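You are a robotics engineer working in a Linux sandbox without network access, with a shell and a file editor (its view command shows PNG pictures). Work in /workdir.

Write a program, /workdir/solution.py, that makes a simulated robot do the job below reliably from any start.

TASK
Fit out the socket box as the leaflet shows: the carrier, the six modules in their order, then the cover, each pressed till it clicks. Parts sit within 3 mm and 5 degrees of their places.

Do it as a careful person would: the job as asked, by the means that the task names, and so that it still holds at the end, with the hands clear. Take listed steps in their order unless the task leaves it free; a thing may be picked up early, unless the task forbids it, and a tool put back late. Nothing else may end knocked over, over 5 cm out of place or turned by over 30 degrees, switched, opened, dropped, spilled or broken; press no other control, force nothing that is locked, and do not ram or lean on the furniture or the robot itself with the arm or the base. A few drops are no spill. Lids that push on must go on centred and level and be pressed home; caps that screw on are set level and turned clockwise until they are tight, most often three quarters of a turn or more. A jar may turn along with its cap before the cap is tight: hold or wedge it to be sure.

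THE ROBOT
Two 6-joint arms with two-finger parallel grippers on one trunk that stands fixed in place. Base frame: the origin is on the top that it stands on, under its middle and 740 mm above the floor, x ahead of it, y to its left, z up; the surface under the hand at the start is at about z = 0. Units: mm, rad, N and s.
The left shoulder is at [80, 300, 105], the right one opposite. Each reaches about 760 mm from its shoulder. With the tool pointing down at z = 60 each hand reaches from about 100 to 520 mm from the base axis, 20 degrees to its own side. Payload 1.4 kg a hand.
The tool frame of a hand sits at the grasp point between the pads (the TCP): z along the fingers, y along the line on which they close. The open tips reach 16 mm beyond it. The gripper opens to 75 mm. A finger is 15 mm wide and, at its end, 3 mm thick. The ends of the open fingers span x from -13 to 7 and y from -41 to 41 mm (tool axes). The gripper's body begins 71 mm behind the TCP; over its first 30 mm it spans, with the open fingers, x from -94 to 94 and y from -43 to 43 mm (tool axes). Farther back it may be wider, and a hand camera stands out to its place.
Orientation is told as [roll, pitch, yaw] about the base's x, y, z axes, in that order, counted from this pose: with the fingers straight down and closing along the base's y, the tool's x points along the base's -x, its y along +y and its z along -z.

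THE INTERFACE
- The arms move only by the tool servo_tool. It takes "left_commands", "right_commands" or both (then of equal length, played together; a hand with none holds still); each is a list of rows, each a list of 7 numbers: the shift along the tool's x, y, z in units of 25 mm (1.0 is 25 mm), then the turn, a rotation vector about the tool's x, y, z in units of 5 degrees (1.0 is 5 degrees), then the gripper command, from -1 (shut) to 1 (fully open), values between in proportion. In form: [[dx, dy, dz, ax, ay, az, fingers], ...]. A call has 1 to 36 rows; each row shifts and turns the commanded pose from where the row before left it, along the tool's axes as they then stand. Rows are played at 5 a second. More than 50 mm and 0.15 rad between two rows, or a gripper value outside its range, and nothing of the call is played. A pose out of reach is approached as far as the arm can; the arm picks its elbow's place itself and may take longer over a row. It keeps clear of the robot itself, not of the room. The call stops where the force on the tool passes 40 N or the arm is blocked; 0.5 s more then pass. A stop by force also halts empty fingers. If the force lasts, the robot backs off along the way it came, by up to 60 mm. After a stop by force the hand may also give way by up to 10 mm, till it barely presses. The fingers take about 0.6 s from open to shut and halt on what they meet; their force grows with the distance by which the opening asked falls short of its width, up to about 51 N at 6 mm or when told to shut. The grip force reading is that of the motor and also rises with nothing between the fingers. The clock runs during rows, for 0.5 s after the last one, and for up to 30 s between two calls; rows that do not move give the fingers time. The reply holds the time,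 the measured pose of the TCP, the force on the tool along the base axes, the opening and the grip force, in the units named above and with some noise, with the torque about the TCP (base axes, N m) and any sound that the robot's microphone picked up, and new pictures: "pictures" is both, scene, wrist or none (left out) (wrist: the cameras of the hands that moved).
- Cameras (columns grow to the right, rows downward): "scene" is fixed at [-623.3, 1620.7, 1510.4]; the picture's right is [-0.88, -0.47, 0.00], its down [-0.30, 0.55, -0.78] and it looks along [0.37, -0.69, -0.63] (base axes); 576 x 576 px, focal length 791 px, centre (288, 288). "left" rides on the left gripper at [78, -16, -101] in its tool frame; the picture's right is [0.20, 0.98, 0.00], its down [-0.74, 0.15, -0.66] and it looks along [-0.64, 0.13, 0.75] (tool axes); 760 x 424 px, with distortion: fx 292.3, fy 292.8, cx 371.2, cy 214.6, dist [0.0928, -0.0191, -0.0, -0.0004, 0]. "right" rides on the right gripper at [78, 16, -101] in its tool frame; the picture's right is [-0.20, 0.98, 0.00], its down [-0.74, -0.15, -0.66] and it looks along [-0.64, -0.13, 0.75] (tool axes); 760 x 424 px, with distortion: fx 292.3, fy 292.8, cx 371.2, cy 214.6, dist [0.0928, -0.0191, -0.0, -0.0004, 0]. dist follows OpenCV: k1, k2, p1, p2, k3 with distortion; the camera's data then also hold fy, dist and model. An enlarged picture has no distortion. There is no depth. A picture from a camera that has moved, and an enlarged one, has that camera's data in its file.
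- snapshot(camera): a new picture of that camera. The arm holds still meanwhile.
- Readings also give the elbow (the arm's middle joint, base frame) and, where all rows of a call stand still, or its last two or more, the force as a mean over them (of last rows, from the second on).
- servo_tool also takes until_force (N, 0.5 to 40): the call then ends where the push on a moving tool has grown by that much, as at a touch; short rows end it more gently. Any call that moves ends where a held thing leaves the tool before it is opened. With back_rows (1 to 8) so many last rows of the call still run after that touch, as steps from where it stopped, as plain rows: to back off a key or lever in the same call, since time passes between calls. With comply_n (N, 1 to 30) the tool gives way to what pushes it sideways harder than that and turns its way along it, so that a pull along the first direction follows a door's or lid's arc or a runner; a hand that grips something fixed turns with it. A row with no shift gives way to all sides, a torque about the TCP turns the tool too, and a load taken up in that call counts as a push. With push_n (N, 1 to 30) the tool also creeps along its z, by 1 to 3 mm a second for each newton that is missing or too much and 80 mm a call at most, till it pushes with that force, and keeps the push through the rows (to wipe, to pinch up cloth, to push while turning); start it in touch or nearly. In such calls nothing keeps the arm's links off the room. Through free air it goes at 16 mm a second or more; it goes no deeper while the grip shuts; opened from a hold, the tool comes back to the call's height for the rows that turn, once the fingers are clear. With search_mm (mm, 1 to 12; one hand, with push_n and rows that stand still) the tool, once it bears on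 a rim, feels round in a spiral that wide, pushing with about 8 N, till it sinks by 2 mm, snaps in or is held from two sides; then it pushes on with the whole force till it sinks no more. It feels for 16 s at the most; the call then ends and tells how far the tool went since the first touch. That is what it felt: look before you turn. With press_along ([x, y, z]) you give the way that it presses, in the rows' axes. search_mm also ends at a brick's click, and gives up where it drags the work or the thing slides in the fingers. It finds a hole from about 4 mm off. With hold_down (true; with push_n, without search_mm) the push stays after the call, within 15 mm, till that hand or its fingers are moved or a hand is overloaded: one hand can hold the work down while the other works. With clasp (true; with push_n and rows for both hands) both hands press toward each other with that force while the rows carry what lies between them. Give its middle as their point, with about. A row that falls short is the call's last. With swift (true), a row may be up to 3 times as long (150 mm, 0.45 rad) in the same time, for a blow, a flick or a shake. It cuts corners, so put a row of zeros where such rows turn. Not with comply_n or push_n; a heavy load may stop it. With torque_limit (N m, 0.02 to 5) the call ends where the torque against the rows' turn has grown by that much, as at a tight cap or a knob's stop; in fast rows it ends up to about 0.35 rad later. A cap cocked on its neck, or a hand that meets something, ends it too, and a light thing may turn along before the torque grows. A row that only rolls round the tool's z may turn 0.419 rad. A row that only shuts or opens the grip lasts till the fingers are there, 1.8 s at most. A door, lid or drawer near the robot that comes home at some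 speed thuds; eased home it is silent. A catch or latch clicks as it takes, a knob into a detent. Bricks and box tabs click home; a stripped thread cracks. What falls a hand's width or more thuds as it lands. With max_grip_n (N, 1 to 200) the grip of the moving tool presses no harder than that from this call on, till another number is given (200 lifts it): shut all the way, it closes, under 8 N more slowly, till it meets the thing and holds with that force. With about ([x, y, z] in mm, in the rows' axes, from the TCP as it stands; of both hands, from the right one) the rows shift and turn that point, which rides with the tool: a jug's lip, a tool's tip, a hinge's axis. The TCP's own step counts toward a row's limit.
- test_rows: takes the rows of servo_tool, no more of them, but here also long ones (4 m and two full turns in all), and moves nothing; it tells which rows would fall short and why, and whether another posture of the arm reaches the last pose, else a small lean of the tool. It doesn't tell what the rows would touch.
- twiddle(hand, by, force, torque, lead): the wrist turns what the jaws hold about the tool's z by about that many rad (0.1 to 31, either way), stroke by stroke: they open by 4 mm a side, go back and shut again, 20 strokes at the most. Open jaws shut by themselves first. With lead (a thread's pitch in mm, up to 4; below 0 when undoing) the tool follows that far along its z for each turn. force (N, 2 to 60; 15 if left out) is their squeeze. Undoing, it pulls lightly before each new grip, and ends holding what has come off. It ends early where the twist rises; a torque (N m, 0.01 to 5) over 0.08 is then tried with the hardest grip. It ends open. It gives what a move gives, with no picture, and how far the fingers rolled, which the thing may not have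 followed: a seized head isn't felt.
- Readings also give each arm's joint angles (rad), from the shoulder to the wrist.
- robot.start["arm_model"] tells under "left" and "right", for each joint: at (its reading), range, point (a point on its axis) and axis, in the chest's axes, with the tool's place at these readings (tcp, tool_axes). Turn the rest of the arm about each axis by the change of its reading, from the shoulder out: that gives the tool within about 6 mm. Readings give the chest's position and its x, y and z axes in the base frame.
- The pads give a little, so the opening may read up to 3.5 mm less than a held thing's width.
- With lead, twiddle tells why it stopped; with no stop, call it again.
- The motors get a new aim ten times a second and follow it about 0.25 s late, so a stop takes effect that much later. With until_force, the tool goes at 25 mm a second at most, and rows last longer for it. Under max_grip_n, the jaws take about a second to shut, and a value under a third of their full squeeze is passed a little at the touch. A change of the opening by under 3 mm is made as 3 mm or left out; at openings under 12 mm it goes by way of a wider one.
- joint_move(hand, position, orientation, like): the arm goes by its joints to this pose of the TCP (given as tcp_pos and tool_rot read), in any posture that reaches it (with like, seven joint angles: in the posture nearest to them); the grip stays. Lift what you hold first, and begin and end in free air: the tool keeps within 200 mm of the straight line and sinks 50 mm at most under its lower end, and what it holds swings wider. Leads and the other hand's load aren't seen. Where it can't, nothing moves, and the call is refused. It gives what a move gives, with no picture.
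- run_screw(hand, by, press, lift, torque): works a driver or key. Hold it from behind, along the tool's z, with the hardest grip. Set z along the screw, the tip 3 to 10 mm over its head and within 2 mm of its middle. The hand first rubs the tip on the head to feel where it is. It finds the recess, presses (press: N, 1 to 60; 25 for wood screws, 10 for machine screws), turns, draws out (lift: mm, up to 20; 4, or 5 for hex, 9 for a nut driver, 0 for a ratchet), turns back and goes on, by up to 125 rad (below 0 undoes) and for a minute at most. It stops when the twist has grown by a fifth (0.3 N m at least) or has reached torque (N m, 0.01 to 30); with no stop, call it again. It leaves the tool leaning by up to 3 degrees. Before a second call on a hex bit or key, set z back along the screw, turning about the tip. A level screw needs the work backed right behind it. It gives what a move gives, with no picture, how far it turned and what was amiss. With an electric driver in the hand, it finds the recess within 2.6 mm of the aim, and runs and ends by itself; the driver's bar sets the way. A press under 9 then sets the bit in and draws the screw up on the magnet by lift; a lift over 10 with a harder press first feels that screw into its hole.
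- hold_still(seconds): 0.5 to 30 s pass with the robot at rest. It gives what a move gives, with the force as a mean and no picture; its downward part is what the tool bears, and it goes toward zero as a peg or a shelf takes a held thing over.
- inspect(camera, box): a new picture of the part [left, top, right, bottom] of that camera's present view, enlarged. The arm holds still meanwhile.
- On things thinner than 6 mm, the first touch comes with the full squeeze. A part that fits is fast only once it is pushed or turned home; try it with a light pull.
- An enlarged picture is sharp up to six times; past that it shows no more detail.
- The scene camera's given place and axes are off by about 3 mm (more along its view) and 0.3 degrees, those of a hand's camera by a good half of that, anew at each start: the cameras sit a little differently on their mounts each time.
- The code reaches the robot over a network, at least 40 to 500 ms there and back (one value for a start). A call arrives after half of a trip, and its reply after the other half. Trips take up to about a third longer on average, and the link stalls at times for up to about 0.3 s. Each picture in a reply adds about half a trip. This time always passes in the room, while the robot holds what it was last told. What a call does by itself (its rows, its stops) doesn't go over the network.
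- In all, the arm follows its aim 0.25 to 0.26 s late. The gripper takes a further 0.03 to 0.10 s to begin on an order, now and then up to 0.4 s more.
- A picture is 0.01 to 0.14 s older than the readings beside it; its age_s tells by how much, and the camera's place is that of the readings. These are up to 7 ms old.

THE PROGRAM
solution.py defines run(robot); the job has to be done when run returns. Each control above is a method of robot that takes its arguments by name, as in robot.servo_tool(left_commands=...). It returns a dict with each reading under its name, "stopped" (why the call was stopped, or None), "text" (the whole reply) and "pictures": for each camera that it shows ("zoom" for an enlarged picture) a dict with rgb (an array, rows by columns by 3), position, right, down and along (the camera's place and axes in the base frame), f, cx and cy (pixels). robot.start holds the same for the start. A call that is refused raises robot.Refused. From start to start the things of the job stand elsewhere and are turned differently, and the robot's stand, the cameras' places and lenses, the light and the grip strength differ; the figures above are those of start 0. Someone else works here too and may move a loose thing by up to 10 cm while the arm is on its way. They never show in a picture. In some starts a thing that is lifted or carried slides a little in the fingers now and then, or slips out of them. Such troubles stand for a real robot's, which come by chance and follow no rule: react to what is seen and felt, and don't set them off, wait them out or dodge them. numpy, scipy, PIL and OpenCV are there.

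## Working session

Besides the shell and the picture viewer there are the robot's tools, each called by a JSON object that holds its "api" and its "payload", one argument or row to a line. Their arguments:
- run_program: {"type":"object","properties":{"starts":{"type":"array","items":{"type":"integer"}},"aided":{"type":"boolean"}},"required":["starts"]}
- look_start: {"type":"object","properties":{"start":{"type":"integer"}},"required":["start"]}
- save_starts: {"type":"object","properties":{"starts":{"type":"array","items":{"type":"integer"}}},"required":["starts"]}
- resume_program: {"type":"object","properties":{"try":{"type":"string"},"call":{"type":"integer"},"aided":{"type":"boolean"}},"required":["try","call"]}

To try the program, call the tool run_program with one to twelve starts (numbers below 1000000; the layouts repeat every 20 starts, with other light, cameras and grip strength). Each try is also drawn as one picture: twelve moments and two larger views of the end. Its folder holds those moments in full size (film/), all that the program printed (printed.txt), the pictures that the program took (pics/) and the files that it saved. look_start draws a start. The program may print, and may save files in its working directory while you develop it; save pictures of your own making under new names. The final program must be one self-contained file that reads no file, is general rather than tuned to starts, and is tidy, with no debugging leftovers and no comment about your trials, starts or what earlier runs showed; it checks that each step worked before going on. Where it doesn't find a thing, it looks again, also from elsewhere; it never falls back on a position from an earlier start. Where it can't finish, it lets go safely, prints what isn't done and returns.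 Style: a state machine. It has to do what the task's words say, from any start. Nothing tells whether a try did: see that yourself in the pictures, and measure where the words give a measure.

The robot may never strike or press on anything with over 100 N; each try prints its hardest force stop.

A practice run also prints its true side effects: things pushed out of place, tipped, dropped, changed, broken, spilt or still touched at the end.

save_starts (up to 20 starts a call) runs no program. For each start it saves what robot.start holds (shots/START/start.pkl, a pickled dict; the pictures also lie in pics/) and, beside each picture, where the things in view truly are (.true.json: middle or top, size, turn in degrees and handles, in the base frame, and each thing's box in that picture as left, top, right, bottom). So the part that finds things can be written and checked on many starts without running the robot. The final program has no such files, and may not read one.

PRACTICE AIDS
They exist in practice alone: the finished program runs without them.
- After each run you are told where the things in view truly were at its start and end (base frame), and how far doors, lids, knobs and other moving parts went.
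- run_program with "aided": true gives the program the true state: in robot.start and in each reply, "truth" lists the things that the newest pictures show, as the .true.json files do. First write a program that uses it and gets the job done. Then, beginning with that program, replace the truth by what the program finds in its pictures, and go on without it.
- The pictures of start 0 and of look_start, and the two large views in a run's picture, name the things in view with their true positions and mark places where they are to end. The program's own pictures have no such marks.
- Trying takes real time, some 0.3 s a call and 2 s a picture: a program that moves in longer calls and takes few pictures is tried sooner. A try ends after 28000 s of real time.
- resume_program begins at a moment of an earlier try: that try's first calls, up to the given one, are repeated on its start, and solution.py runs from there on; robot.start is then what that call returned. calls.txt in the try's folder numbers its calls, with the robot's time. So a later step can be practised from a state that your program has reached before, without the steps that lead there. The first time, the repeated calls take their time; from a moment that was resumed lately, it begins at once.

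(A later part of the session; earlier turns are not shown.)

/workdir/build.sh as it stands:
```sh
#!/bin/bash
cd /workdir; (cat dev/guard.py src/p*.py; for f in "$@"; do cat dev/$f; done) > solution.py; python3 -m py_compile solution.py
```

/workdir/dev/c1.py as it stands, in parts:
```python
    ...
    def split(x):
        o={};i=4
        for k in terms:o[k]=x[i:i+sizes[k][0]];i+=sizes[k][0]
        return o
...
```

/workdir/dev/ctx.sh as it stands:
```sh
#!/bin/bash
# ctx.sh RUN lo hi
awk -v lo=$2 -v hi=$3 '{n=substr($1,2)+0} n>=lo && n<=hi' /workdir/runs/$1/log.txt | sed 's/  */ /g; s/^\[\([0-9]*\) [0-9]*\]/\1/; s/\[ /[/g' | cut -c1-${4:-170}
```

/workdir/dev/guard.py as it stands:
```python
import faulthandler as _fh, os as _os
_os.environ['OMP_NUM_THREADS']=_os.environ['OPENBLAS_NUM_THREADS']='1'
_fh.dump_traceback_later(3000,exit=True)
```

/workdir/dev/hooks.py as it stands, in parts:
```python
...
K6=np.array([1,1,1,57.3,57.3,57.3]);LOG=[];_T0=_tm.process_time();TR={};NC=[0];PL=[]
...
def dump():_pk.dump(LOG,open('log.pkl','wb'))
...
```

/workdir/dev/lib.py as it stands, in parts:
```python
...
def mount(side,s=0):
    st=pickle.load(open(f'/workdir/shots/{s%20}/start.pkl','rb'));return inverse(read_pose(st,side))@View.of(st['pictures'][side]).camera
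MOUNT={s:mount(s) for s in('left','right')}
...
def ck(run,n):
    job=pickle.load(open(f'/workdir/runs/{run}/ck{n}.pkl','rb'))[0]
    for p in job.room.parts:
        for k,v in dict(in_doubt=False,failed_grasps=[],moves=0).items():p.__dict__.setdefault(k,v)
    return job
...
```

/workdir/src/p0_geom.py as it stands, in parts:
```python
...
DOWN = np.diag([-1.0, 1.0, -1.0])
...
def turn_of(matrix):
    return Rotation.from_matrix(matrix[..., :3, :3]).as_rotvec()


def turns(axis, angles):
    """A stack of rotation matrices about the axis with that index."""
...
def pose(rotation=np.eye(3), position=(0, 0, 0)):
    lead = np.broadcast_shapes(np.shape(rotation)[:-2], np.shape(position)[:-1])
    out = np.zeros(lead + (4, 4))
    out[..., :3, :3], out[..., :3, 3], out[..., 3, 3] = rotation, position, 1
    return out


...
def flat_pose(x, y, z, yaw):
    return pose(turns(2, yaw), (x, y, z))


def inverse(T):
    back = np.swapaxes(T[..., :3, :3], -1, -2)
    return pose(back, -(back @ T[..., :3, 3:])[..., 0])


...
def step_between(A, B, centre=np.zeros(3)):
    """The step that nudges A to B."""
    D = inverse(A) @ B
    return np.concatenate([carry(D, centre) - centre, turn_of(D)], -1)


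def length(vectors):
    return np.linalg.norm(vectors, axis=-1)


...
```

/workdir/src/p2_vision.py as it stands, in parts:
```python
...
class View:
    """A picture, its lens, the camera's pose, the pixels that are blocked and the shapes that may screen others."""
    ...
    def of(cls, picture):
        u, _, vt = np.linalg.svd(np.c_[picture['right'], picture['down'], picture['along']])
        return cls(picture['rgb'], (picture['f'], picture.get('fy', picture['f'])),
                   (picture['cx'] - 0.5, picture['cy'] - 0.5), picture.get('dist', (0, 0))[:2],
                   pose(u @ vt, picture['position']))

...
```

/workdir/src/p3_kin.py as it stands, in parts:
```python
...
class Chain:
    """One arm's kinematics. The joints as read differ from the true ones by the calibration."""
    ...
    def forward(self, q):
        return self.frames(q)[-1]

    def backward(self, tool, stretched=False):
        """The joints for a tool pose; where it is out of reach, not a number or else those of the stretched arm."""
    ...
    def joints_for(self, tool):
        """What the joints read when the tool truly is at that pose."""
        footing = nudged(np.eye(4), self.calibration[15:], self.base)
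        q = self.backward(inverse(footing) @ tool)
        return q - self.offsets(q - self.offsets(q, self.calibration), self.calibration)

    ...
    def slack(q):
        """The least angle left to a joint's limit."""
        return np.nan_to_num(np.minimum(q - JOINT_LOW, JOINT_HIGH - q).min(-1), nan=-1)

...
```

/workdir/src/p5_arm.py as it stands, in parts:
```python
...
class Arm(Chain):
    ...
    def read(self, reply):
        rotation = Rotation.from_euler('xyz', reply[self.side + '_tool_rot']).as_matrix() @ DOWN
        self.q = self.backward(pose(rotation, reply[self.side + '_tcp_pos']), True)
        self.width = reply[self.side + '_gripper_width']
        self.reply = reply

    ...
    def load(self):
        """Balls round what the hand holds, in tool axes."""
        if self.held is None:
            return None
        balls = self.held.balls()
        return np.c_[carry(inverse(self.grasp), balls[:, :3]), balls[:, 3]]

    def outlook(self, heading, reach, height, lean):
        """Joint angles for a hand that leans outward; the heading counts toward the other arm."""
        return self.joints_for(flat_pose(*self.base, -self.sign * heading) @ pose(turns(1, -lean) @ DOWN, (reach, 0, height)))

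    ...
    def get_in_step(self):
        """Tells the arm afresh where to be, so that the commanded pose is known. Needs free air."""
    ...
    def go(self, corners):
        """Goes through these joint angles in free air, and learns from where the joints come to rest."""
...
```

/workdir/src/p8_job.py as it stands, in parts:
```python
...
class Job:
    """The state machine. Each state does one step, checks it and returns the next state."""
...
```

```bash
cd /workdir; dev/ctx.sh 024_start42 610 780 190 | cut -c1-190 | head -120
```

```text
612 box red 0.63 [-0.1 0.1 0.1 -0. -0. -0. ] 
612 over [2.6 3.2 1.2] [2.6 -3.1 26.4 -0.1 -1.3 0.2] F [-5.7, -4.5, -0.7] w 44.3
626 box red 0.63 [0.1 -0.2 0.1 -0. -0. -0. ] 
626 over [2.5 3.2 1.1] [2.5 -3.2 26.4 -0.2 -1.2 0.1] F [-6.7, -3.1, -1.0] w 44.3
640 box red 0.63 [-0. 0.1 -0. 0. -0. 0.1] 
640 over [2.4 3.2 1. ] [2.4 -3.2 26.5 -0.3 -1.2 -0. ] F [-5.6, -3.1, -0.2] w 44.3
653 == lower 
654 lowered False [4.1 -0.1 22.2 -0.4 2.5 1.5] F [-8.6, -0.8, 14.9] w 44.3
655 INTERRUPTED the red socket did not go in
655 == recover 
655 == choose 
655 == carry 
655 carry 6.781467780241204 5.691085974712519
655 == set_down 
657 hold red 0.72 0.64 [-4. -0.1 5.6 0.2 23.1 0.2] inhand [2.1 2. 24.1] [0.3 57.3 -0.6]
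663 watch red 0.78 [-1.3 -2.3 0.9 0.2 0.3 -0.3] [1.7 0.7 0.5] tilt 0/0 yaw 0
663 == choose 
663 CHOICE red socket right cost 0.5 lean 0 tool tilt 0 seat 0.4389961177260443
663 == pick 
666 watch red 0.77 [1.1 -0.2 -0.1 0.7 0.4 0. ] [1. 1.6 0.4] tilt 1/0 yaw 0
669 watch red 0.78 [1.4 -1.1 -0.6 -0.1 0.1 0.3] [0.8 3.4 -0.2] tilt 1/0 yaw 0
673 down [-0.7 -0. 0.9]
674 grip 44.3 44.5
676 hold red 0.78 0.13 [-2.3 -2.1 -0. 0.2 -0.1 -0.2] inhand [-0.7 2. 24.1] [0.2 -57.3 0.1]
676 == carry 
676 == approach 
679 box red 0.70 [3.9 -1.2 1. 0.2 0. 0.4] 
680 hold red 0.75 0.74 [-0.1 -0. 0.1 0.2 -0. -0. ] inhand [-0.6 1.9 24. ] [-0.2 57.3 -0.1]
680 == steer 
682 box red 0.71 [-0.7 -0.6 -1.6 -0.1 0.1 -0.3] 
683 hold red 0.69 0.68 [-0.1 0. 0.1 -0.2 0. -0.2] inhand [-0.5 2. 23.9] [-0.3 57.3 0.1]
683 over [1.3 3.7 4.9] [-1.2 -3.6 47.9 0.1 0.1 0.3] F [-1.2, -7.1, -4.2] w 44.3
685 box red 0.72 [-0.8 0.5 0.4 0. -0. -0. ] 
686 hold red 0.56 0.55 [-0. 0. 0.1 -0.2 0. -0.2] inhand [-0.6 2. 23.9] [-0.3 57.3 0.1]
686 over [1. 3. 15.2] [-0.9 -3. 42.1 0.2 0. -0.1] F [1.8, 4.6, 2.4] w 44.3
688 box red 0.68 [-0.7 0.1 -0. 0. 0. -0. ] 
689 hold red 0.60 0.40 [6.7 -0.1 -4.1 -0.2 -24.5 -0.1] inhand [-7.3 1.8 28.1] [-0.2 57.3 0.1]
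689 over [16. 3.6 12. ] [13.9 -3.6 24.2 -0.1 -24.4 -0.1] F [1.5, 5.8, 3.1] w 44.3
703 box red 0.66 [-1.6 1.5 0.3 -0.1 -0.1 -0.1] 
703 over [3.5 4.2 2.6] [3.5 -4.1 25.2 -0.1 -2.1 0. ] F [-5.5, -2.0, -2.0] w 44.3
717 box red 0.66 [-0.5 0. -0.3 -0. -0. -0. ] 
717 over [3.6 3.4 2.5] [3.5 -3.3 25.6 -0.4 -2.6 -0.2] F [-6.5, -0.8, -0.8] w 44.3
731 box red 0.65 [0. -0.5 0.1 -0. -0. 0. ] 
731 over [3.5 3.2 2.4] [3.5 -3.1 25.7 -0.2 -2.6 -0.1] F [-6.1, -1.5, 0.1] w 44.3
745 box red 0.64 [-0. 0. -0.2 0. -0. -0. ] 
745 over [3.5 3.4 2.3] [3.4 -3.4 25.8 -0.2 -2.6 -0. ] F [-5.8, -1.0, 1.8] w 44.3
759 box red 0.66 [-0.1 0.2 0.2 -0. 0. -0. ] 
759 over [3.3 3.6 2.3] [3.3 -3.6 25.7 -0.2 -2.4 -0.1] F [-6.2, 0.0, 2.3] w 44.3
772 == lower 
773 lowered False [4.5 -0.4 21.6 -0.5 2. 1.1] F [-9.0, 0.0, 14.4] w 44.3
774 INTERRUPTED the red socket did not go in
774 == recover 
774 == choose 
774 == carry 
774 carry 7.617000295449545 5.697106544879195
774 == set_down 
776 hold red 0.74 0.63 [-4.3 0.1 6.3 0.5 24.3 0.4] inhand [-0.8 2. 24.2] [0.2 57.3 -0.4]
```

```bash
cd /workdir; dev/ctx.sh 024_start49 335 432 190 | cut -c1-190 | head -90; grep -E "^\S+ \S+ (left|right) \[" runs/024_start4[29]/log.txt
```

```text
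347 box black 0.66 [0. -0. -0.2 -0. -0. -0.1] 
348 hold black 0.73 0.73 [0.1 0. -0. -0. -0.1 0.1] inhand [7. 2. 23.2] [0.4 -57.3 0.2]
348 over [2.2 1.2 1.3] [-2.1 1.2 28. -0.3 -0.7 0.1] F [1.0, -0.5, -1.2] w 44.0
362 box black 0.64 [0.6 1.7 -1.7 0. 0. -0.1] 
362 over [2.8 1.4 2.4] [-2.8 1.4 29.4 -0. 0. -0. ] F [0.3, 2.0, 2.7] w 44.0
364 box black 0.62 [1.7 0.1 0.5 0. -0. 0.1] 
364 over [4.4 1.4 1.2] [-4.3 1.4 25.9 -0.1 -0.2 -0.1] F [3.5, 5.7, 3.0] w 44.0
371 box black 0.63 [0. -0.5 -0.4 -0. -0. 0.1] 
371 over [2.2 1.8 2.1] [-2.2 1.8 29. -0. -0.1 -0.1] F [-0.2, -1.0, 0.6] w 44.0
376 box black 0.61 [-0.3 -0.3 0.3 0. -0. 0.2] 
376 over [2.7 2.2 0.9] [-2.6 2.2 27.7 0.2 0.3 -0.3] F [6.1, 9.4, 3.1] w 44.0
378 box black 0.62 [-0.1 -0.1 -0.2 -0. 0. -0. ] 
378 over [2.6 2.1 0.4] [-2.5 2. 27.3 0.1 0.2 -0.2] F [1.1, 1.8, 1.5] w 44.0
379 == lower 
380 lowered False [0.6 -1.1 13.3 0. 0.6 -0.3] F [4.8, 6.5, 8.7] w 44.0
381 INTERRUPTED the black rocker did not go in
381 == recover 
381 == choose 
381 == carry 
381 == approach 
383 box black 0.68 [-1. 0.7 0.4 0.1 0.2 -0.1] 
384 hold black 0.75 0.75 [0.1 0. 0.1 -0. 0. -0. ] inhand [7. 2. 23.1] [0.5 -57.3 0.2]
384 == steer 
386 box black 0.61 [0.1 -1.4 0.2 -0. -0.2 0.2] 
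387 hold black 0.73 0.73 [0. -0. -0. -0. -0.2 0.2] inhand [7.1 2. 23.1] [0.3 -57.3 0.2]
387 over [2.3 3.1 7.1] [-2.2 3.1 36.2 -0.4 -0.8 -0.2] F [7.3, 10.2, 3.9] w 44.0
391 box black 0.58 [0.1 -0. 0.1 -0. 0. 0. ] 
392 hold black 0.72 0.71 [0.1 -0. -0. -0. -0.2 0.2] inhand [7.1 2. 23.1] [0.3 -57.3 0.2]
392 over [1.2 0.8 16. ] [-1.2 0.8 42.9 -0.1 -0.2 0. ] F [1.7, 1.6, -1.6] w 44.0
397 box black 0.63 [0.6 -0. -0.8 -0. 0. -0.2] 
398 hold black 0.72 0.72 [0.1 -0. -0. -0. -0.2 0.2] inhand [7.1 2. 23.1] [0.3 -57.3 0.2]
398 over [2.8 1.2 1.9] [-2.7 1.2 28.7 -0.2 -0.3 0.2] F [-3.5, -6.7, -3.9] w 44.0
406 box black 0.63 [0.4 0.4 -0.1 0. -0. -0.1] 
406 over [2.7 1. 1.4] [-2.6 0.9 28.4 -0.1 -0.1 0.1] F [0.6, -0.1, 1.6] w 44.0
415 box black 0.64 [-0. 0.6 0.2 0. 0. -0.1] 
415 over [3.1 1.2 0.6] [-3. 1.2 27.6 -0. -0. 0.1] F [-0.9, -2.4, -0.7] w 44.0
417 box black 0.62 [0.3 0.5 0.2 0. -0. 0. ] 
417 over [2.8 1.2 1. ] [-2.8 1.2 28. -0. 0.1 -0. ] F [2.0, 3.9, 2.1] w 44.0
423 box black 0.62 [0.4 0.2 -0.1 -0. -0. 0. ] 
423 over [2.8 1.6 0.2] [-2.8 1.5 26.9 -0. 0. -0.1] F [-0.7, -0.2, -1.9] w 44.0
426 box black 0.62 [-0. 0.2 0.2 0. -0. -0. ] 
426 over [2.4 1.5 0.1] [-2.4 1.5 26.9 -0.1 -0. -0.1] F [2.4, 3.0, 0.9] w 44.0
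427 == lower 
428 lowered False [0.5 -1.5 13.7 0.1 0.7 0.1] F [5.1, 6.3, 8.4] w 44.0
429 INTERRUPTED the black rocker did not go in
429 == recover 
429 == choose 
429 == carry 
429 == approach 
431 box black 0.64 [-0.3 -0.6 -0.9 0. -0. 0.1] 
432 hold black 0.77 0.77 [0. 0. 0. -0. -0. 0.] inhand [7. 2. 23.1] [0.5 -57.3 0.2]
432 == steer 
runs/024_start42/log.txt:[121 44] left [ 0.8 -0.1 -0.1 -4.1 -2.1  2.5] [ 0.2  1.  -0.3 -0.1  0.   0. ] [-15.7   1.4  -0.3   0.6  -0.6   0. ]
runs/024_start42/log.txt:[121 44] right [-0.1  0.1  0.2  1.4 -0.6 -8. ] [-0.6  1.   0.1 -0.1  0.  -0. ] [ 7.2  6.7 -3.5 -0.5 -0.7 -0. ]
runs/024_start49/log.txt:[118 44] left [-0.2  0.2  0.1 -5.1  3.4 -5.8] [-1.9 -1.1 -1.  -0.  -0.1 -0. ] [-19.9  -4.5   2.9  -0.4  -0.4  -0. ]
runs/024_start49/log.txt:[118 44] right [ 0.2  0.1  0.5  1.   0.2 -0.5] [-2.4 -0.7 -0.1  0.  -0.   0. ] [ 7.9 -2.1 -1.4 -0.3 -0.6  0. ]
```

```bash
cd /workdir; ls runs/024_start49 | head -5; sed -n 414,428p runs/024_start49/calls.txt | cut -c1-400; dev/ctx.sh 024_start49 300 346 190 | cut -c1-190; grep -n "def ck" -A12 dev/lib.py
```

```text
calls.txt
ck1008.pkl
ck1017.pkl
ck1031.pkl
ck1034.pkl
414 714.1 s servo_tool
415 714.4 s inspect
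416 716.7 s servo_tool
417 717.0 s inspect
418 719.4 s servo_tool
419 720.5 s servo_tool
420 721.7 s servo_tool
421 723.1 s servo_tool
422 724.3 s servo_tool
423 724.5 s inspect
424 727.0 s servo_tool
425 728.2 s servo_tool
426 728.4 s inspect
427 730.8 s servo_tool
428 734.5 s servo_tool
301 hold black 0.70 0.45 [3.8 -2.1 1.2 -0.6 -9.5 -0.2] inhand [-2. 2.3 21.7] [0.1 -57.3 -0.6]
301 == carry 
301 carry inf 6.3740797291583915
301 == set_down 
304 hold black 0.84 0.81 [-1.2 -0.2 0.5 -0.5 3.5 0.1] inhand [-2.8 2.5 20.6] [0. -57.3 -1.1]
310 watch black 0.85 [0.8 2.7 -1. 0.7 0.3 1.3] [-1.1 2.3 -0.8] tilt 1/0 yaw 1
310 == choose 
310 CHOICE black rocker right cost 1.1 lean 20 tool tilt 21 seat 0.3822975807996499
310 == pick 
313 watch black 0.77 [-0.4 -0.6 1. -0.5 3.2 0.2] [-0.8 1.7 0.2] tilt 3/0 yaw 1
316 watch black 0.76 [-0.9 -0. -0.3 -0.1 -0.1 -0.3] [-1.2 0.8 -0.1] tilt 3/0 yaw 0
320 down [-0.9 0.3 1.5]
321 grip 44.0 44.5
323 hold black 0.74 0.31 [-1.5 1.3 -0.4 -0.1 -0.3 -0.4] inhand [7. 2. 23.1] [-0.5 57.3 0.2]
323 == carry 
323 == approach 
325 box black 0.67 [-1.6 0.2 0.5 0.1 0.1 0. ] 
326 hold black 0.75 0.74 [-0.1 0. -0.1 -0. 0.1 0.1] inhand [7. 2. 23.2] [0.5 -57.3 0.2]
326 == steer 
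328 box black 0.64 [-0.3 0.3 1.5 -0.1 -0.1 -0.1] 
329 hold black 0.72 0.71 [0. 0. -0. -0. -0.1 0.1] inhand [7. 2. 23.2] [0.4 -57.3 0.2]
329 over [1.6 2.1 8.6] [-1.5 2.1 34.7 -0.1 -0.8 -0.1] F [6.1, 11.0, 4.5] w 44.0
333 box black 0.65 [0.2 -0.3 0.3 -0. 0. 0.1] 
334 hold black 0.75 0.72 [0.2 -0. 0. -0.1 -0.4 0.3] inhand [7.2 2. 23. ] [0.2 -57.3 0.1]
334 over [2.2 2.3 14.3] [-2.2 2.3 41.3 0. -0.3 -0. ] F [0.5, 0.4, -3.3] w 44.0
97:def ck(run,n):
98-    job=pickle.load(open(f'/workdir/runs/{run}/ck{n}.pkl','rb'))[0]
99-    for p in job.room.parts:
100-        for k,v in dict(in_doubt=False,failed_grasps=[],moves=0).items():p.__dict__.setdefault(k,v)
101-    return job
102-def alllog(runs,tags,f=lambda e:True):
103-    out=[]
104-    for r in runs:
105-        for d in sorted(glob.glob(f'/workdir/runs/{r}*')):
106-            if not os.path.exists(d+'/log.pkl'):continue
107-            for e in pickle.load(open(d+'/log.pkl','rb')):
108-                if e['tag'] in tags and f(e):e['run']=d.split('/')[-1];e['packed']=e.pop('views',[]);out.append(e)
109-    return out
```

```bash
cd /workdir; cat > /tmp/a.py <<'E'
exec(open('/workdir/dev/lib.py').read())
import sys,types
m=sys.modules['sol']=types.ModuleType('sol');m.__dict__.update(globals())
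job=ck('024_start49',427);arm=job.arm
print(arm.side,arm.q,arm.aim-arm.q,arm.lag,arm.slack(arm.q))
r=arm.reply;print({k:v for k,v in r.items() if k.startswith(arm.side)})
rot=Rotation.from_euler('xyz',r[arm.side+'_tool_rot']).as_matrix()@DOWN
T=pose(rot,r[arm.side+'_tcp_pos']);print(arm.backward(T)-arm.q,step_between(T,arm.forward(arm.q))*[1,1,1,57,57,57])
print(arm.given_mount)
for s in (49,42,40,41,43,44,45,46,47,48,50,38):
    job=ck(f'024_start{s}',sorted(int(f.split('ck')[1][:-4]) for f in glob.glob(f'/workdir/runs/024_start{s}/ck*'))[0])
    print(s,[a.given_mount[:3,3] for a in job.arms],[step_between(a.given_mount,MOUNT[a.side])[3:]*57.3 for a in job.arms])
E
python3 /tmp/a.py
```

```text
right [ 1.04  0.74 -0.74  1.24  0.17 -0.45] [ 0.   -0.02  0.02 -0.01  0.   -0.  ] [[ 0.    0.02  0.01  0.02  0.02  0.01]
 [-0.   -0.02 -0.03 -0.01 -0.01 -0.01]] 0.2913134123236789
{'right_tcp_pos': [296.3, 121.2, 121.1], 'right_tool_rot': [0.001, -0.37, 1.517], 'right_wrist_force': [1.5, 2.4, 0.3], 'right_wrist_torque': [-0.03, 0.05, 0.0], 'right_gripper_width': 44.0, 'right_grasp_force': 50.2, 'right_joint angles': [1.04, 0.735, 0.0, 0.831, 1.244, 1.401, -0.447], 'right_elbow': [160.0, -130.0, 301.1], "right joints allow a turn about the tool's z of": [2.618, -1.571]}
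[0. 0. 0. 0. 0. 0.] [-0. -0.  0. -0.  0. -0.]
[[  -0.2    -0.74   -0.64   77.81]
 [   0.98   -0.15   -0.13   17.74]
 [  -0.     -0.66    0.75 -101.57]
 [   0.      0.      0.      1.  ]]
49 [array([  78.75,  -15.56, -101.4 ]), array([  77.81,   17.74, -101.57])] [array([ 0.09, -0.01, -0.07]), array([ 0.06,  0.05, -0.16])]
42 [array([  78.27,  -15.48, -101.28]), array([  77.1 ,   17.74, -101.46])] [array([0.06, 0.16, 0.08]), array([ 0.15,  0.18, -0.02])]
40 [array([  77.42,  -15.64, -101.33]), array([  76.6 ,   16.64, -101.35])] [array([-0.08,  0.05,  0.11]), array([0.11, 0.07, 0.02])]
41 [array([  78.27,  -15.51, -101.15]), array([  77.6 ,   17.33, -101.35])] [array([-0.01,  0.08, -0.03]), array([ 0.16,  0.08, -0.05])]
43 [array([  78.96,  -16.  , -101.23]), array([  78.98,   17.51, -101.48])] [array([-0.02,  0.08, -0.14]), array([ 0.15,  0.06, -0.08])]
44 [array([  77.26,  -15.41, -101.36]), array([  76.4 ,   16.14, -101.45])] [array([-0.01,  0.07, -0.15]), array([ 0.02,  0.05, -0.15])]
45 [array([  78.15,  -17.08, -101.19]), array([  78.95,   15.86, -101.48])] [array([ 0.06,  0.12, -0.07]), array([ 0.14,  0.15, -0.11])]
46 [array([  78.26,  -15.51, -101.41]), array([  77.26,   17.77, -101.46])] [array([ 0.08,  0.18, -0.11]), array([ 0.11,  0.16, -0.  ])]
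47 [array([  78.57,  -16.4 , -101.25]), array([  78.89,   17.11, -101.54])] [array([ 0.05,  0.1 , -0.11]), array([ 0.1 ,  0.06, -0.11])]
48 [array([  78.09,  -16.73, -101.19]), array([  78.69,   15.83, -101.7 ])] [array([ 0.  ,  0.04, -0.07]), array([ 0.06,  0.03, -0.07])]
50 [array([  77.76,  -15.41, -101.51]), array([  77.01,   17.74, -101.96])] [array([ 0.06,  0.03, -0.09]), array([ 0.09,  0.05, -0.15])]
38 [array([  78.38,  -16.23, -101.4 ]), array([  79.3 ,   16.02, -101.32])] [array([ 0.01,  0.09, -0.06]), array([ 0.1 ,  0.03, -0.04])]
```

```bash
cd /workdir; cat > /tmp/a.py <<'E'
exec(open('/workdir/dev/lib.py').read())
import sys,types
m=sys.modules['sol']=types.ModuleType('sol');m.__dict__.update(globals())
for s in (49,42,44):
  for n in sorted(int(f.split('ck')[1][:-4]) for f in glob.glob(f'/workdir/runs/024_start{s}/ck*'))[:45]:
    job,name=pickle.load(open(f'/workdir/runs/024_start{s}/ck{n}.pkl','rb'))[:2];arm=job.arm
    if arm is None or name not in('steer','approach','set_down'):continue
    r=arm.reply;T=pose(Rotation.from_euler('xyz',r[arm.side+'_tool_rot']).as_matrix()@DOWN,r[arm.side+'_tcp_pos']);F=arm.forward(arm.q)
    print(s,n,name,arm.side,'base',F[:3,3]-T[:3,3],'tool',step_between(T,F)*[1,1,1,57,57,57],np.array(r[arm.side+'_tool_rot']),T[:3,3].round())
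E
python3 /tmp/a.py
```

```text
49 132 approach left base [ 0.41  1.28 -0.54] tool [-1.43 -0.17 -0.18  0.14 -0.    0.05] [-0.31  0.54  1.34] [167. 351.  87.]
49 137 steer left base [-0.38  1.23 -0.27] tool [-1.14  0.55 -0.36  0.13 -0.05 -0.  ] [0.01 0.54 1.43] [230. 140. 125.]
49 207 approach right base [-0.38  0.19 -0.07] tool [ 0.39  0.09 -0.16  0.03  0.07 -0.  ] [-0.01 -0.54 -0.24] [ 358. -313.  100.]
49 210 steer right base [1.39 1.92 0.6 ] tool [-2.   -1.29  0.55  0.04 -0.03 -0.05] [ 0.   -0.56  1.52] [222. 156. 158.]
49 301 set_down right base [1.04 2.47 0.75] tool [-2.06 -1.52  1.09  0.1  -0.12 -0.09] [-0.01 -0.81  1.78] [ 275. -132.   75.]
49 323 approach right base [1.42 1.42 0.59] tool [-2.02 -0.56  0.04  0.05 -0.03 -0.01] [-0.01 -0.31  1.06] [ 340. -288.   98.]
49 326 steer right base [1.63 2.05 0.57] tool [-2.18 -1.54  0.26  0.15 -0.12  0.01] [-0.01 -0.38  1.52] [361.  68. 155.]
49 381 approach right base [-0. -0.  0.] tool [ 0.  0. -0.  0. -0.  0.] [ 0.   -0.39  1.52] [295. 121. 142.]
49 384 steer right base [1.05 2.04 1.01] tool [-2.32 -0.95 -0.17  0.04 -0.16 -0.16] [-0.01 -0.38  1.52] [365.  66. 154.]
49 429 approach right base [ 0. -0.  0.] tool [ 0. -0. -0.  0. -0. -0.] [-0.   -0.39  1.52] [296. 120. 142.]
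49 432 steer right base [1.35 2.06 0.39] tool [-2.12 -1.23  0.42 -0.01 -0.04 -0.1 ] [-0.01 -0.37  1.52] [367.  66. 156.]
49 481 approach right base [ 0. -0.  0.] tool [ 0. -0. -0. -0.  0.  0.] [-0.01 -0.39  1.52] [295. 121. 142.]
49 484 steer right base [1.72 2.04 0.37] tool [-2.12 -1.6   0.45  0.08 -0.1  -0.19] [-0.01 -0.37  1.51] [364.  68. 156.]
49 556 approach right base [ 0. -0. -0.] tool [ 0.  0.  0.  0.  0. -0.] [-0.01 -0.39  1.52] [294. 120. 141.]
49 559 steer right base [0.57 1.47 0.7 ] tool [-1.65 -0.49 -0.1  -0.06  0.05 -0.1 ] [-0.01 -0.38  1.52] [366.  66. 154.]
49 622 approach right base [-0. -0. -0.] tool [ 0.  0.  0. -0.  0. -0.] [-0.01 -0.39  1.52] [294. 121. 140.]
49 625 steer right base [1.66 2.05 0.97] tool [-2.34 -1.56 -0.11  0.03 -0.13 -0.13] [-0.01 -0.37  1.52] [364.  68. 155.]
49 733 approach right base [ 0. -0.  0.] tool [ 0. -0. -0. -0.  0. -0.] [-0.03 -0.44  1.52] [295. 124. 139.]
49 736 steer right base [1.32 2.2  0.84] tool [-2.42 -1.2   0.05 -0.04 -0.05 -0.15] [-0.01 -0.37  1.52] [364.  68. 153.]
49 813 set_down right base [1.49 0.89 0.79] tool [-1.73 -0.2   0.77  0.06 -0.08  0.05] [-0.02 -0.85  0.66] [ 363. -201.   85.]
49 837 approach right base [1.19 1.28 0.43] tool [-1.74 -0.38  0.23 -0.02 -0.14  0.05] [-0.04 -0.37  1.05] [ 350. -287.  104.]
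49 840 steer right base [1.22 1.94 0.91] tool [-2.19 -1.13 -0.01  0.01 -0.01  0.02] [-0.02 -0.41  1.52] [362.  44. 187.]
49 894 approach right base [ 0.  0. -0.] tool [-0. -0.  0. -0. -0.  0.] [-0.02 -0.42  1.52] [294.  98. 143.]
42 135 approach left base [-0.09  0.29  0.09] tool [ 0.04  0.3  -0.08 -0.11  0.07  0.08] [ 0.05 -0.09  0.15] [223. 264.  80.]
42 140 steer left base [-0.3 -0.  -0.1] tool [ 0.32 -0.02  0.06 -0.09 -0.15 -0.07] [ 0.07 -0.14 -0.04] [233. -38. 126.]
42 184 approach right base [ 0.24  0.36 -0.06] tool [-0.19  0.36  0.16 -0.01 -0.02 -0.03] [ 0.05 -0.36 -0.02] [ 383. -307.  101.]
42 187 steer right base [-0.03 -0.04  0.2 ] tool [-0.04 -0.03 -0.2   0.14 -0.1   0.09] [ 0.08 -0.33 -0.21] [290. -55. 153.]
42 222 set_down right base [1.28 0.17 0.73] tool [-0.86 -1.1  -0.5  -0.04  0.09  0.03] [-0.28  0.07  0.92] [ 195. -178.   72.]
42 242 set_down right base [ 1.29  1.15 -0.43] tool [-0.88 -0.41  1.49 -0.05  0.07 -0.12] [ 0.1  -0.8   0.87] [ 336. -361.   78.]
42 261 approach right base [0.07 0.42 0.23] tool [-0.04  0.43 -0.2   0.02 -0.1   0.  ] [ 0.06 -0.15 -0.14] [ 213. -114.   92.]
42 264 steer right base [-0.69 -0.2   0.21] tool [ 0.59 -0.31 -0.33  0.12  0.08 -0.05] [ 0.06 -0.16 -0.2 ] [309. -56. 151.]
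42 313 set_down right base [-0.7   0.4   1.05] tool [ 1.14  0.06 -0.67 -0.01 -0.07 -0.01] [-0.03  0.38 -0.42] [ 261. -363.   78.]
42 336 approach right base [0.68 0.05 0.03] tool [-0.58 -0.37 -0.02 -0.06  0.07 -0.02] [-0.01 -0.02  0.64] [ 346. -340.   97.]
42 339 steer right base [ 1.28  2.82 -0.2 ] tool [ 0.68 -3.01  0.31 -0.18  0.07 -0.09] [-0.04 -0.02  2.93] [230. -59. 152.]
42 393 set_down right base [ 1.56 -0.02  0.41] tool [-0.76 -1.32 -0.55  0.04  0.08  0.  ] [-0.04  0.23  0.96] [ 317. -166.   75.]
42 412 approach right base [0.7  0.02 0.13] tool [-0.67 -0.24 -0.02  0.   -0.01 -0.04] [ 0.01 -0.17  0.38] [ 347. -344.   96.]
42 415 steer right base [-0.83  0.18  0.96] tool [ 0.7   0.08 -1.08  0.13  0.1   0.24] [ 0.06 -0.15 -0.2 ] [262. -54. 150.]
42 475 set_down right base [ 1.5   1.08 -0.78] tool [-0.9  -1.05  1.45 -0.02  0.1  -0.09] [ 0.48 -0.7   0.77] [ 443. -219.   71.]
42 496 approach right base [ 1.87  1.86 -0.  ] tool [-0.36 -2.62  0.11 -0.17  0.11 -0.07] [-0.04 -0.02  2.22] [ 313. -193.   98.]
42 499 steer right base [0.73 2.84 0.64] tool [ 0.13 -2.95 -0.51 -0.1   0.18 -0.28] [-0.04 -0.02  2.94] [183. -55. 151.]
44 130 approach left base [ 0.85 -0.01 -0.12] tool [-0.32 -0.79  0.1   0.   -0.08 -0.04] [ 0.03 -0.01  1.17] [249. 310.  79.]
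44 133 steer left base [ 0.71  0.25 -0.33] tool [-0.58 -0.47  0.33 -0.17 -0.15 -0.06] [ 0.   -0.    1.03] [258.  53. 123.]
44 187 approach right base [0.25 0.06 0.07] tool [-0.23  0.13 -0.02  0.03 -0.02  0.09] [-0.01 -0.23 -0.29] [ 390. -205.   96.]
44 190 steer right base [ 1.02 -0.68  0.27] tool [ 0.05 -1.23 -0.25  0.01 -0.1  -0.26] [-0.03 -0.23  1.07] [339. -70. 152.]
44 231 set_down right base [1.33 1.41 0.69] tool [ 1.74  1.02  0.39  0.05 -0.01 -0.  ] [ 0.22  0.49 -1.74] [ 192. -406.   65.]
44 252 approach right base [ 0.36 -0.84  0.06] tool [ 0.16 -0.9  -0.03 -0.02 -0.07 -0.01] [-0.05 -0.15  0.59] [ 401. -352.   97.]
44 255 steer right base [ 0.23 -1.11  0.38] tool [ 0.78 -0.75 -0.52  0.09  0.01  0.12] [-0.04 -0.21  1.09] [359. -41. 152.]
44 303 approach right base [ 1.06  1.3  -0.37] tool [ 1.33  1.07  0.14  0.13  0.01 -0.05] [ 0.04 -0.2  -1.55] [ 280. -345.  101.]
44 306 steer right base [ 0.91 -0.88  0.03] tool [ 0.33 -1.22 -0.06  0.08 -0.09 -0.16] [-0.04 -0.21  1.08] [368. -21. 155.]
44 369 set_down right base [ 1.43 -0.88  0.89] tool [ 1.28 -1.39 -0.06  0.06 -0.05 -0.01] [-0.08  0.63  1.62] [ 347. -264.   76.]
44 389 approach right base [ 0.13 -0.44  0.25] tool [ 0.09 -0.45 -0.24  0.07 -0.1   0.06] [-0.05 -0.15  0.58] [ 401. -352.   98.]
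44 392 steer right base [ 0.89 -1.09 -0.08] tool [ 0.55 -1.3   0.02  0.08 -0.05 -0.02] [-0.04 -0.2   1.08] [358. -41. 151.]
44 430 set_down right base [ 0.73 -0.77  0.15] tool [ 0.22 -1.04 -0.15  0.04 -0.09 -0.06] [-0.03 -0.11  0.98] [ 252. -176.   80.]
44 451 set_down right base [0.77 1.73 1.35] tool [ 2.15  0.87 -0.18  0.03  0.07 -0.07] [ 0.02  0.58 -1.52] [ 354. -316.   69.]
44 470 approach right base [ 0.3  -0.44 -0.64] tool [ 0.21 -0.5   0.63  0.08 -0.09 -0.01] [-0.06 -0.33  0.6 ] [ 401. -354.  101.]
44 473 steer right base [ 1.01 -0.61 -0.19] tool [ 0.12 -1.18  0.19  0.15 -0.18  0.06] [-0.03 -0.39  1.07] [266.  92. 157.]
```

```bash
cd /workdir; cat > dev/x5.py <<'E'
def run(robot):
    np.set_printoptions(precision=2,suppress=True)
    job=Job(robot);arm=job.arms[1];arm.get_in_step();rows=[]
    def P(r):return pose(Rotation.from_euler('xyz',r['right_tool_rot']).as_matrix()@DOWN,r['right_tcp_pos'])
    q0=arm.outlook(0,270,200,0)
    for k,(a,b,c) in enumerate([(0,0,0),(0,0,1.6),(.4,0,1.6),(-.4,.3,-1.6),(0,-.5,0),(0,.5,.7)]):
        arm.go([q0+(0,0,0,a,b,c)])
        for j in range(4):
            r=robot.inspect(camera='right',box=[200,100,500,300]) if j%2 else robot.snapshot(camera='right')
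            if k==0 and j<2:print(list(r),{k:v for k,v in list(r['pictures'].values())[0].items() if k!='rgb'})
            C=View.of(list(r['pictures'].values())[0]).camera
            rows.append((P(arm.reply),P(r) if 'right_tcp_pos' in r else None,C))
        for j in range(3):
            r=robot.hold_still(seconds=.5);print(k,step_between(P(arm.reply),P(r))*K6)
    _pk.dump(rows,open('rows.pkl','wb'))
E
./build.sh hooks.py x5.py
```

```text
(no output)
```

{"api": "run_program", "payload": {
  "starts": [49],
  "aided": true
}}

```text
start 49: the program crashed; ended at 4 s after 3 calls; force stops 0; side effects: none; picture: runs/025_start49/film.png
truly, at the start (base frame, mm): socket box middle [293.0, 83.0, 29.0], turned -93.0 degrees; carrier frame middle [161.0, 301.0, 13.0], turned -91.0 degrees; white power socket middle [365.0, -318.0, 28.0], turned 166.0 degrees; black rocker module middle [271.0, -116.0, 20.0], turned 102.0 degrees; yellow charger module middle [380.0, -192.0, 20.0], turned 37.0 degrees; green pilot light middle [269.0, -213.0, 20.0], turned 85.0 degrees; blue dimmer module middle [180.0, -108.0, 17.0], turned 177.0 degrees; red power socket middle [190.0, -186.0, 28.0], turned 178.0 degrees; cover frame middle [394.0, 423.0, 18.0], turned -23.0 degrees; socket module board middle [286.0, -212.0, 5.0], turned -93.0 degrees; socket cover board middle [275.0, 377.0, 5.0], turned -92.0 degrees; socket strip leaflet middle [525.0, 77.0, 133.0], turned -92.0 degrees
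truly, at the end (base frame, mm): socket box middle [293.0, 83.0, 29.0], turned -93.0 degrees; carrier frame middle [161.0, 301.0, 13.0], turned -91.0 degrees; white power socket middle [365.0, -318.0, 28.0], turned 166.0 degrees; black rocker module middle [271.0, -116.0, 20.0], turned 102.0 degrees; yellow charger module middle [380.0, -192.0, 20.0], turned 37.0 degrees; green pilot light middle [269.0, -213.0, 20.0], turned 85.0 degrees; blue dimmer module middle [180.0, -108.0, 17.0], turned 177.0 degrees; red power socket middle [190.0, -186.0, 28.0], turned 178.0 degrees; cover frame middle [394.0, 423.0, 18.0], turned -23.0 degrees; socket cover board middle [275.0, 377.0, 5.0], turned -92.0 degrees; socket module board middle [286.0, -212.0, 5.0], turned -93.0 degrees; socket strip leaflet middle [525.0, 77.0, 133.0], turned -92.0 degrees
Traceback (most recent call last):
  File "solution.py", line 2244, in run
    arm.go([q0+(0,0,0,a,b,c)])
    ~~~~~~^^^^^^^^^^^^^^^^^^^^
  File "solution.py", line 1228, in go
    raise Interrupted('the arm fell short')
sol.Interrupted: the arm fell short
```

```bash
cd /workdir; sed -i 's/arm.outlook(0,270,200,0)/arm.outlook(0,320,160,0.5)/; s/(0,0,1.6),(.4,0,1.6),(-.4,.3,-1.6)/(0,0,1.5),(.2,0,1.5),(-.3,.3,-1.5)/' dev/x5.py; ./build.sh hooks.py x5.py; python3 - <<'E'
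exec(open('/workdir/dev/lib.py').read())
c=Chain('right');print(c.joints_for(flat_pose(*c.base,0)@pose(turns(1,-.5)@DOWN,(320,0,160))))
E
```

```text
[ 0.   -0.1   0.25  0.93  0.   -0.  ]
```

{"api": "run_program", "payload": {
  "starts": [49],
  "aided": true
}}

```text
start 49: the program ran to its end; ended at 57 s after 49 calls; force stops 0; side effects: none; picture: runs/026_start49/film.png
truly, at the start (base frame, mm): socket box middle [293.0, 83.0, 29.0], turned -93.0 degrees; carrier frame middle [161.0, 301.0, 13.0], turned -91.0 degrees; white power socket middle [365.0, -318.0, 28.0], turned 166.0 degrees; black rocker module middle [271.0, -116.0, 20.0], turned 102.0 degrees; yellow charger module middle [380.0, -192.0, 20.0], turned 37.0 degrees; green pilot light middle [269.0, -213.0, 20.0], turned 85.0 degrees; blue dimmer module middle [180.0, -108.0, 17.0], turned 177.0 degrees; red power socket middle [190.0, -186.0, 28.0], turned 178.0 degrees; cover frame middle [394.0, 423.0, 18.0], turned -23.0 degrees; socket module board middle [286.0, -212.0, 5.0], turned -93.0 degrees; socket cover board middle [275.0, 377.0, 5.0], turned -92.0 degrees; socket strip leaflet middle [525.0, 77.0, 133.0], turned -92.0 degrees
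truly, at the end (base frame, mm): socket box middle [293.0, 83.0, 29.0], turned -93.0 degrees; carrier frame middle [161.0, 301.0, 13.0], turned -91.0 degrees; white power socket middle [365.0, -318.0, 28.0], turned 166.0 degrees; black rocker module middle [271.0, -116.0, 20.0], turned 102.0 degrees; yellow charger module middle [380.0, -192.0, 20.0], turned 37.0 degrees; green pilot light middle [269.0, -213.0, 20.0], turned 85.0 degrees; blue dimmer module middle [180.0, -108.0, 17.0], turned 177.0 degrees; red power socket middle [190.0, -186.0, 28.0], turned 178.0 degrees; cover frame middle [394.0, 423.0, 18.0], turned -23.0 degrees; socket cover board middle [275.0, 377.0, 5.0], turned -92.0 degrees; socket module board middle [286.0, -212.0, 5.0], turned -93.0 degrees; socket strip leaflet middle [525.0, 77.0, 133.0], turned -92.0 degrees
['stopped', 'text', 'taken', 'truth', 'pictures'] {'position': array([ 263.8, -280.9,  211.7]), 'right': array([0.18, 0.98, 0.1 ]), 'down': array([ 0.34, -0.15,  0.93]), 'along': array([ 0.93, -0.13, -0.36]), 'f': 292.3, 'cx': 371.2, 'cy': 214.6, 'fy': 292.8, 'dist': array([ 0.09, -0.02, -0.  , -0.  ,  0.  ]), 'model': 'radial', 'age_s': 0.076}
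['stopped', 'text', '2.14 times; it has an f, cx and cy of its own', 'truth', 'pictures'] {'position': array([ 263.8, -281. ,  211.7]), 'right': array([0.18, 0.98, 0.1 ]), 'down': array([ 0.34, -0.15,  0.93]), 'along': array([ 0.93, -0.13, -0.36]), 'f': 624.2, 'cx': 422.3, 'cy': 240.8, 'age_s': 0.07}
0 [-0.35 -0.2   0.19  0.   -0.17  0.  ]
0 [-0.22 -0.3   0.23  0.   -0.17  0.  ]
0 [-0.17 -0.4   0.32  0.   -0.17  0.  ]
1 [-0.11  0.13 -0.04  0.    0.07  0.1 ]
1 [-0.11  0.13 -0.04  0.    0.07  0.1 ]
1 [-0.11  0.18 -0.13  0.    0.07  0.1 ]
2 [ 0.2  -1.38  0.09  0.29  0.   -0.  ]
2 [ 0.2  -1.35 -0.01  0.29  0.   -0.  ]
2 [ 0.1  -1.36 -0.01  0.29  0.   -0.  ]
3 [-0.21 -0.27  0.06 -0.06 -0.12 -0.19]
3 [-0.24 -0.34 -0.   -0.06 -0.12 -0.19]
3 [-0.24 -0.34 -0.    0.07 -0.08 -0.16]
4 [ 0.13 -0.18 -0.11  0.14  0.12  0.22]
4 [ 0.13 -0.18 -0.11  0.14  0.12  0.22]
4 [ 0.08 -0.22 -0.19  0.14  0.12  0.22]
5 [ 0.6   0.97 -0.2  -0.41  0.3   0.17]
5 [ 0.6   0.97 -0.2  -0.41  0.3   0.17]
5 [ 0.59  1.03 -0.28 -0.41  0.3   0.17]
```

```bash
cd /workdir; cat > /tmp/a.py <<'E'
exec(open('/workdir/dev/lib.py').read())
import sys,types
m=sys.modules['sol']=types.ModuleType('sol');m.__dict__.update(globals())
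for s in (49,42,44,38,40,41,43,45,46,47,48,50):
  D={'left':[],'right':[]};G={}
  for n in sorted(int(f.split('ck')[1][:-4]) for f in glob.glob(f'/workdir/runs/024_start{s}/ck*')):
    job,name=pickle.load(open(f'/workdir/runs/024_start{s}/ck{n}.pkl','rb'))[:2];arm=job.arm
    if arm is None:continue
    r=arm.reply;T=pose(Rotation.from_euler('xyz',r[arm.side+'_tool_rot']).as_matrix()@DOWN,r[arm.side+'_tcp_pos']);F=arm.forward(arm.q)
    if length(F[:3,3]-T[:3,3])<1e-3:continue
    D[arm.side].append((T,F@arm.given_mount));G[arm.side]=arm.given_mount
  for side,d in D.items():
    if len(d)<8:continue
    A=np.vstack([np.c_[T[:3,:3],np.eye(3)] for T,C in d]);y=np.concatenate([C[:3,3]-T[:3,3] for T,C in d])
    x=np.linalg.lstsq(A,y,rcond=None)[0];rot=np.array([turn_of((inverse(T)@C)[:3,:3]@G[side][:3,:3].T) for T,C in d])*57.3
    print(s,side,len(d),x,'rms %.2f'%np.std(y-A@x),'start',G[side][:3,3]-DOWN@x[3:],rot.mean(0),rot.std(0))
E
python3 /tmp/a.py
```

```text
49 right 28 [  77.7    16.08 -101.06   -0.26    1.78    0.79] rms 0.22 start [  77.55   15.96 -100.78] [ 0.05 -0.05 -0.07] [0.06 0.08 0.08]
42 right 40 [  77.67   16.05 -101.05    0.42    1.78    0.71] rms 0.24 start [  77.52   15.95 -100.75] [-0.11  0.05 -0.07] [0.13 0.09 0.11]
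44 right 24 [  77.67   16.1  -101.01    1.14    0.16    0.54] rms 0.25 start [  77.54   15.98 -100.91] [ 0.08 -0.07 -0.01] [0.04 0.06 0.08]
38 left 19 [  77.6   -16.07 -101.22   -0.55   -0.53    0.09] rms 0.21 start [  77.83  -15.7  -101.31] [-0.01  0.04 -0.02] [0.07 0.05 0.05]
38 right 24 [  77.63   16.15 -101.1    -1.47    0.25    0.46] rms 0.21 start [  77.84   15.78 -100.87] [0.01 0.04 0.09] [0.05 0.06 0.09]
40 left 23 [  77.61  -16.19 -101.34    0.2     0.76   -0.09] rms 0.21 start [  77.63  -16.4  -101.42] [-0.06 -0.08  0.01] [0.07 0.07 0.09]
41 right 25 [  77.69   16.11 -100.93    0.09    1.33    0.55] rms 0.27 start [  77.69   16.   -100.8 ] [-0.01  0.1  -0.01] [0.07 0.07 0.07]
43 right 27 [  77.65   16.15 -100.79   -1.17    1.56    0.98] rms 0.19 start [  77.8    15.96 -100.51] [0.03 0.1  0.08] [0.06 0.04 0.09]
45 left 28 [  77.7   -16.06 -101.16   -0.33   -0.75    0.16] rms 0.26 start [  77.82  -16.34 -101.03] [0.01 0.02 0.  ] [0.06 0.07 0.08]
46 left 30 [  77.75  -16.16 -101.03   -0.62    0.85    0.37] rms 0.24 start [  77.64  -16.36 -101.03] [-0.02  0.05 -0.08] [0.05 0.07 0.09]
47 left 11 [  77.52  -16.08 -100.8    -1.1    -0.12    0.48] rms 0.20 start [  77.47  -16.28 -100.77] [ 0.01  0.01 -0.08] [0.05 0.07 0.06]
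47 right 22 [  77.65   16.15 -101.04   -1.11    1.08    0.59] rms 0.24 start [  77.77   16.03 -100.96] [ 0.02  0.01 -0.01] [0.06 0.06 0.11]
48 right 26 [  77.62   16.18 -101.06   -1.43   -0.4     0.56] rms 0.19 start [  77.26   16.23 -101.14] [ 0.04 -0.02  0.03] [0.05 0.07 0.06]
50 left 9 [  77.69  -16.16 -101.44   -0.27    0.84   -0.07] rms 0.17 start [  77.49  -16.25 -101.58] [ 0.01  0.05 -0.01] [0.06 0.07 0.05]
50 right 22 [  77.65   16.13 -101.04    0.66    1.38    0.63] rms 0.22 start [  77.67   16.36 -101.32] [ 0.05  0.02 -0.03] [0.05 0.04 0.1 ]
```

```bash
cd /workdir; cat > /tmp/a.py <<'E'
exec(open('/workdir/dev/lib.py').read())
np.set_printoptions(precision=3)
for side,sg in(('left',1),('right',-1)):
  M=np.array([mount(side,s) for s in range(20)])
  print(side,M[:,:3,3].mean(0),np.abs(M[:,:3,3]-(77.66,-16.12*sg,-101.05)).max(0))
  R=Rotation.from_matrix(M[:,:3,:3]);print(R.mean().as_euler('ZXZ',degrees=True),R.as_euler('ZXZ',degrees=True).std(0),R.mean().as_euler('ZYZ',degrees=True));print(R.mean().as_matrix())
E
python3 /tmp/a.py
```

```text
left [  77.898  -16.215 -101.289] [0.972 1.064 0.554]
[-101.721   41.05  -179.997] [  0.087   0.065 179.932] [168.279  41.05  -89.997]
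[[ 0.203 -0.738 -0.643]
 [ 0.979  0.153  0.133]
 [-0.    -0.657  0.754]]
right [  78.105   16.406 -101.61 ] [1.636 1.733 0.815]
[-78.294  41.049 179.993] [  0.081   0.063 176.264] [-168.294   41.049  -90.007]
[[-0.203 -0.738 -0.643]
 [ 0.979 -0.153 -0.133]
 [ 0.    -0.657  0.754]]
```

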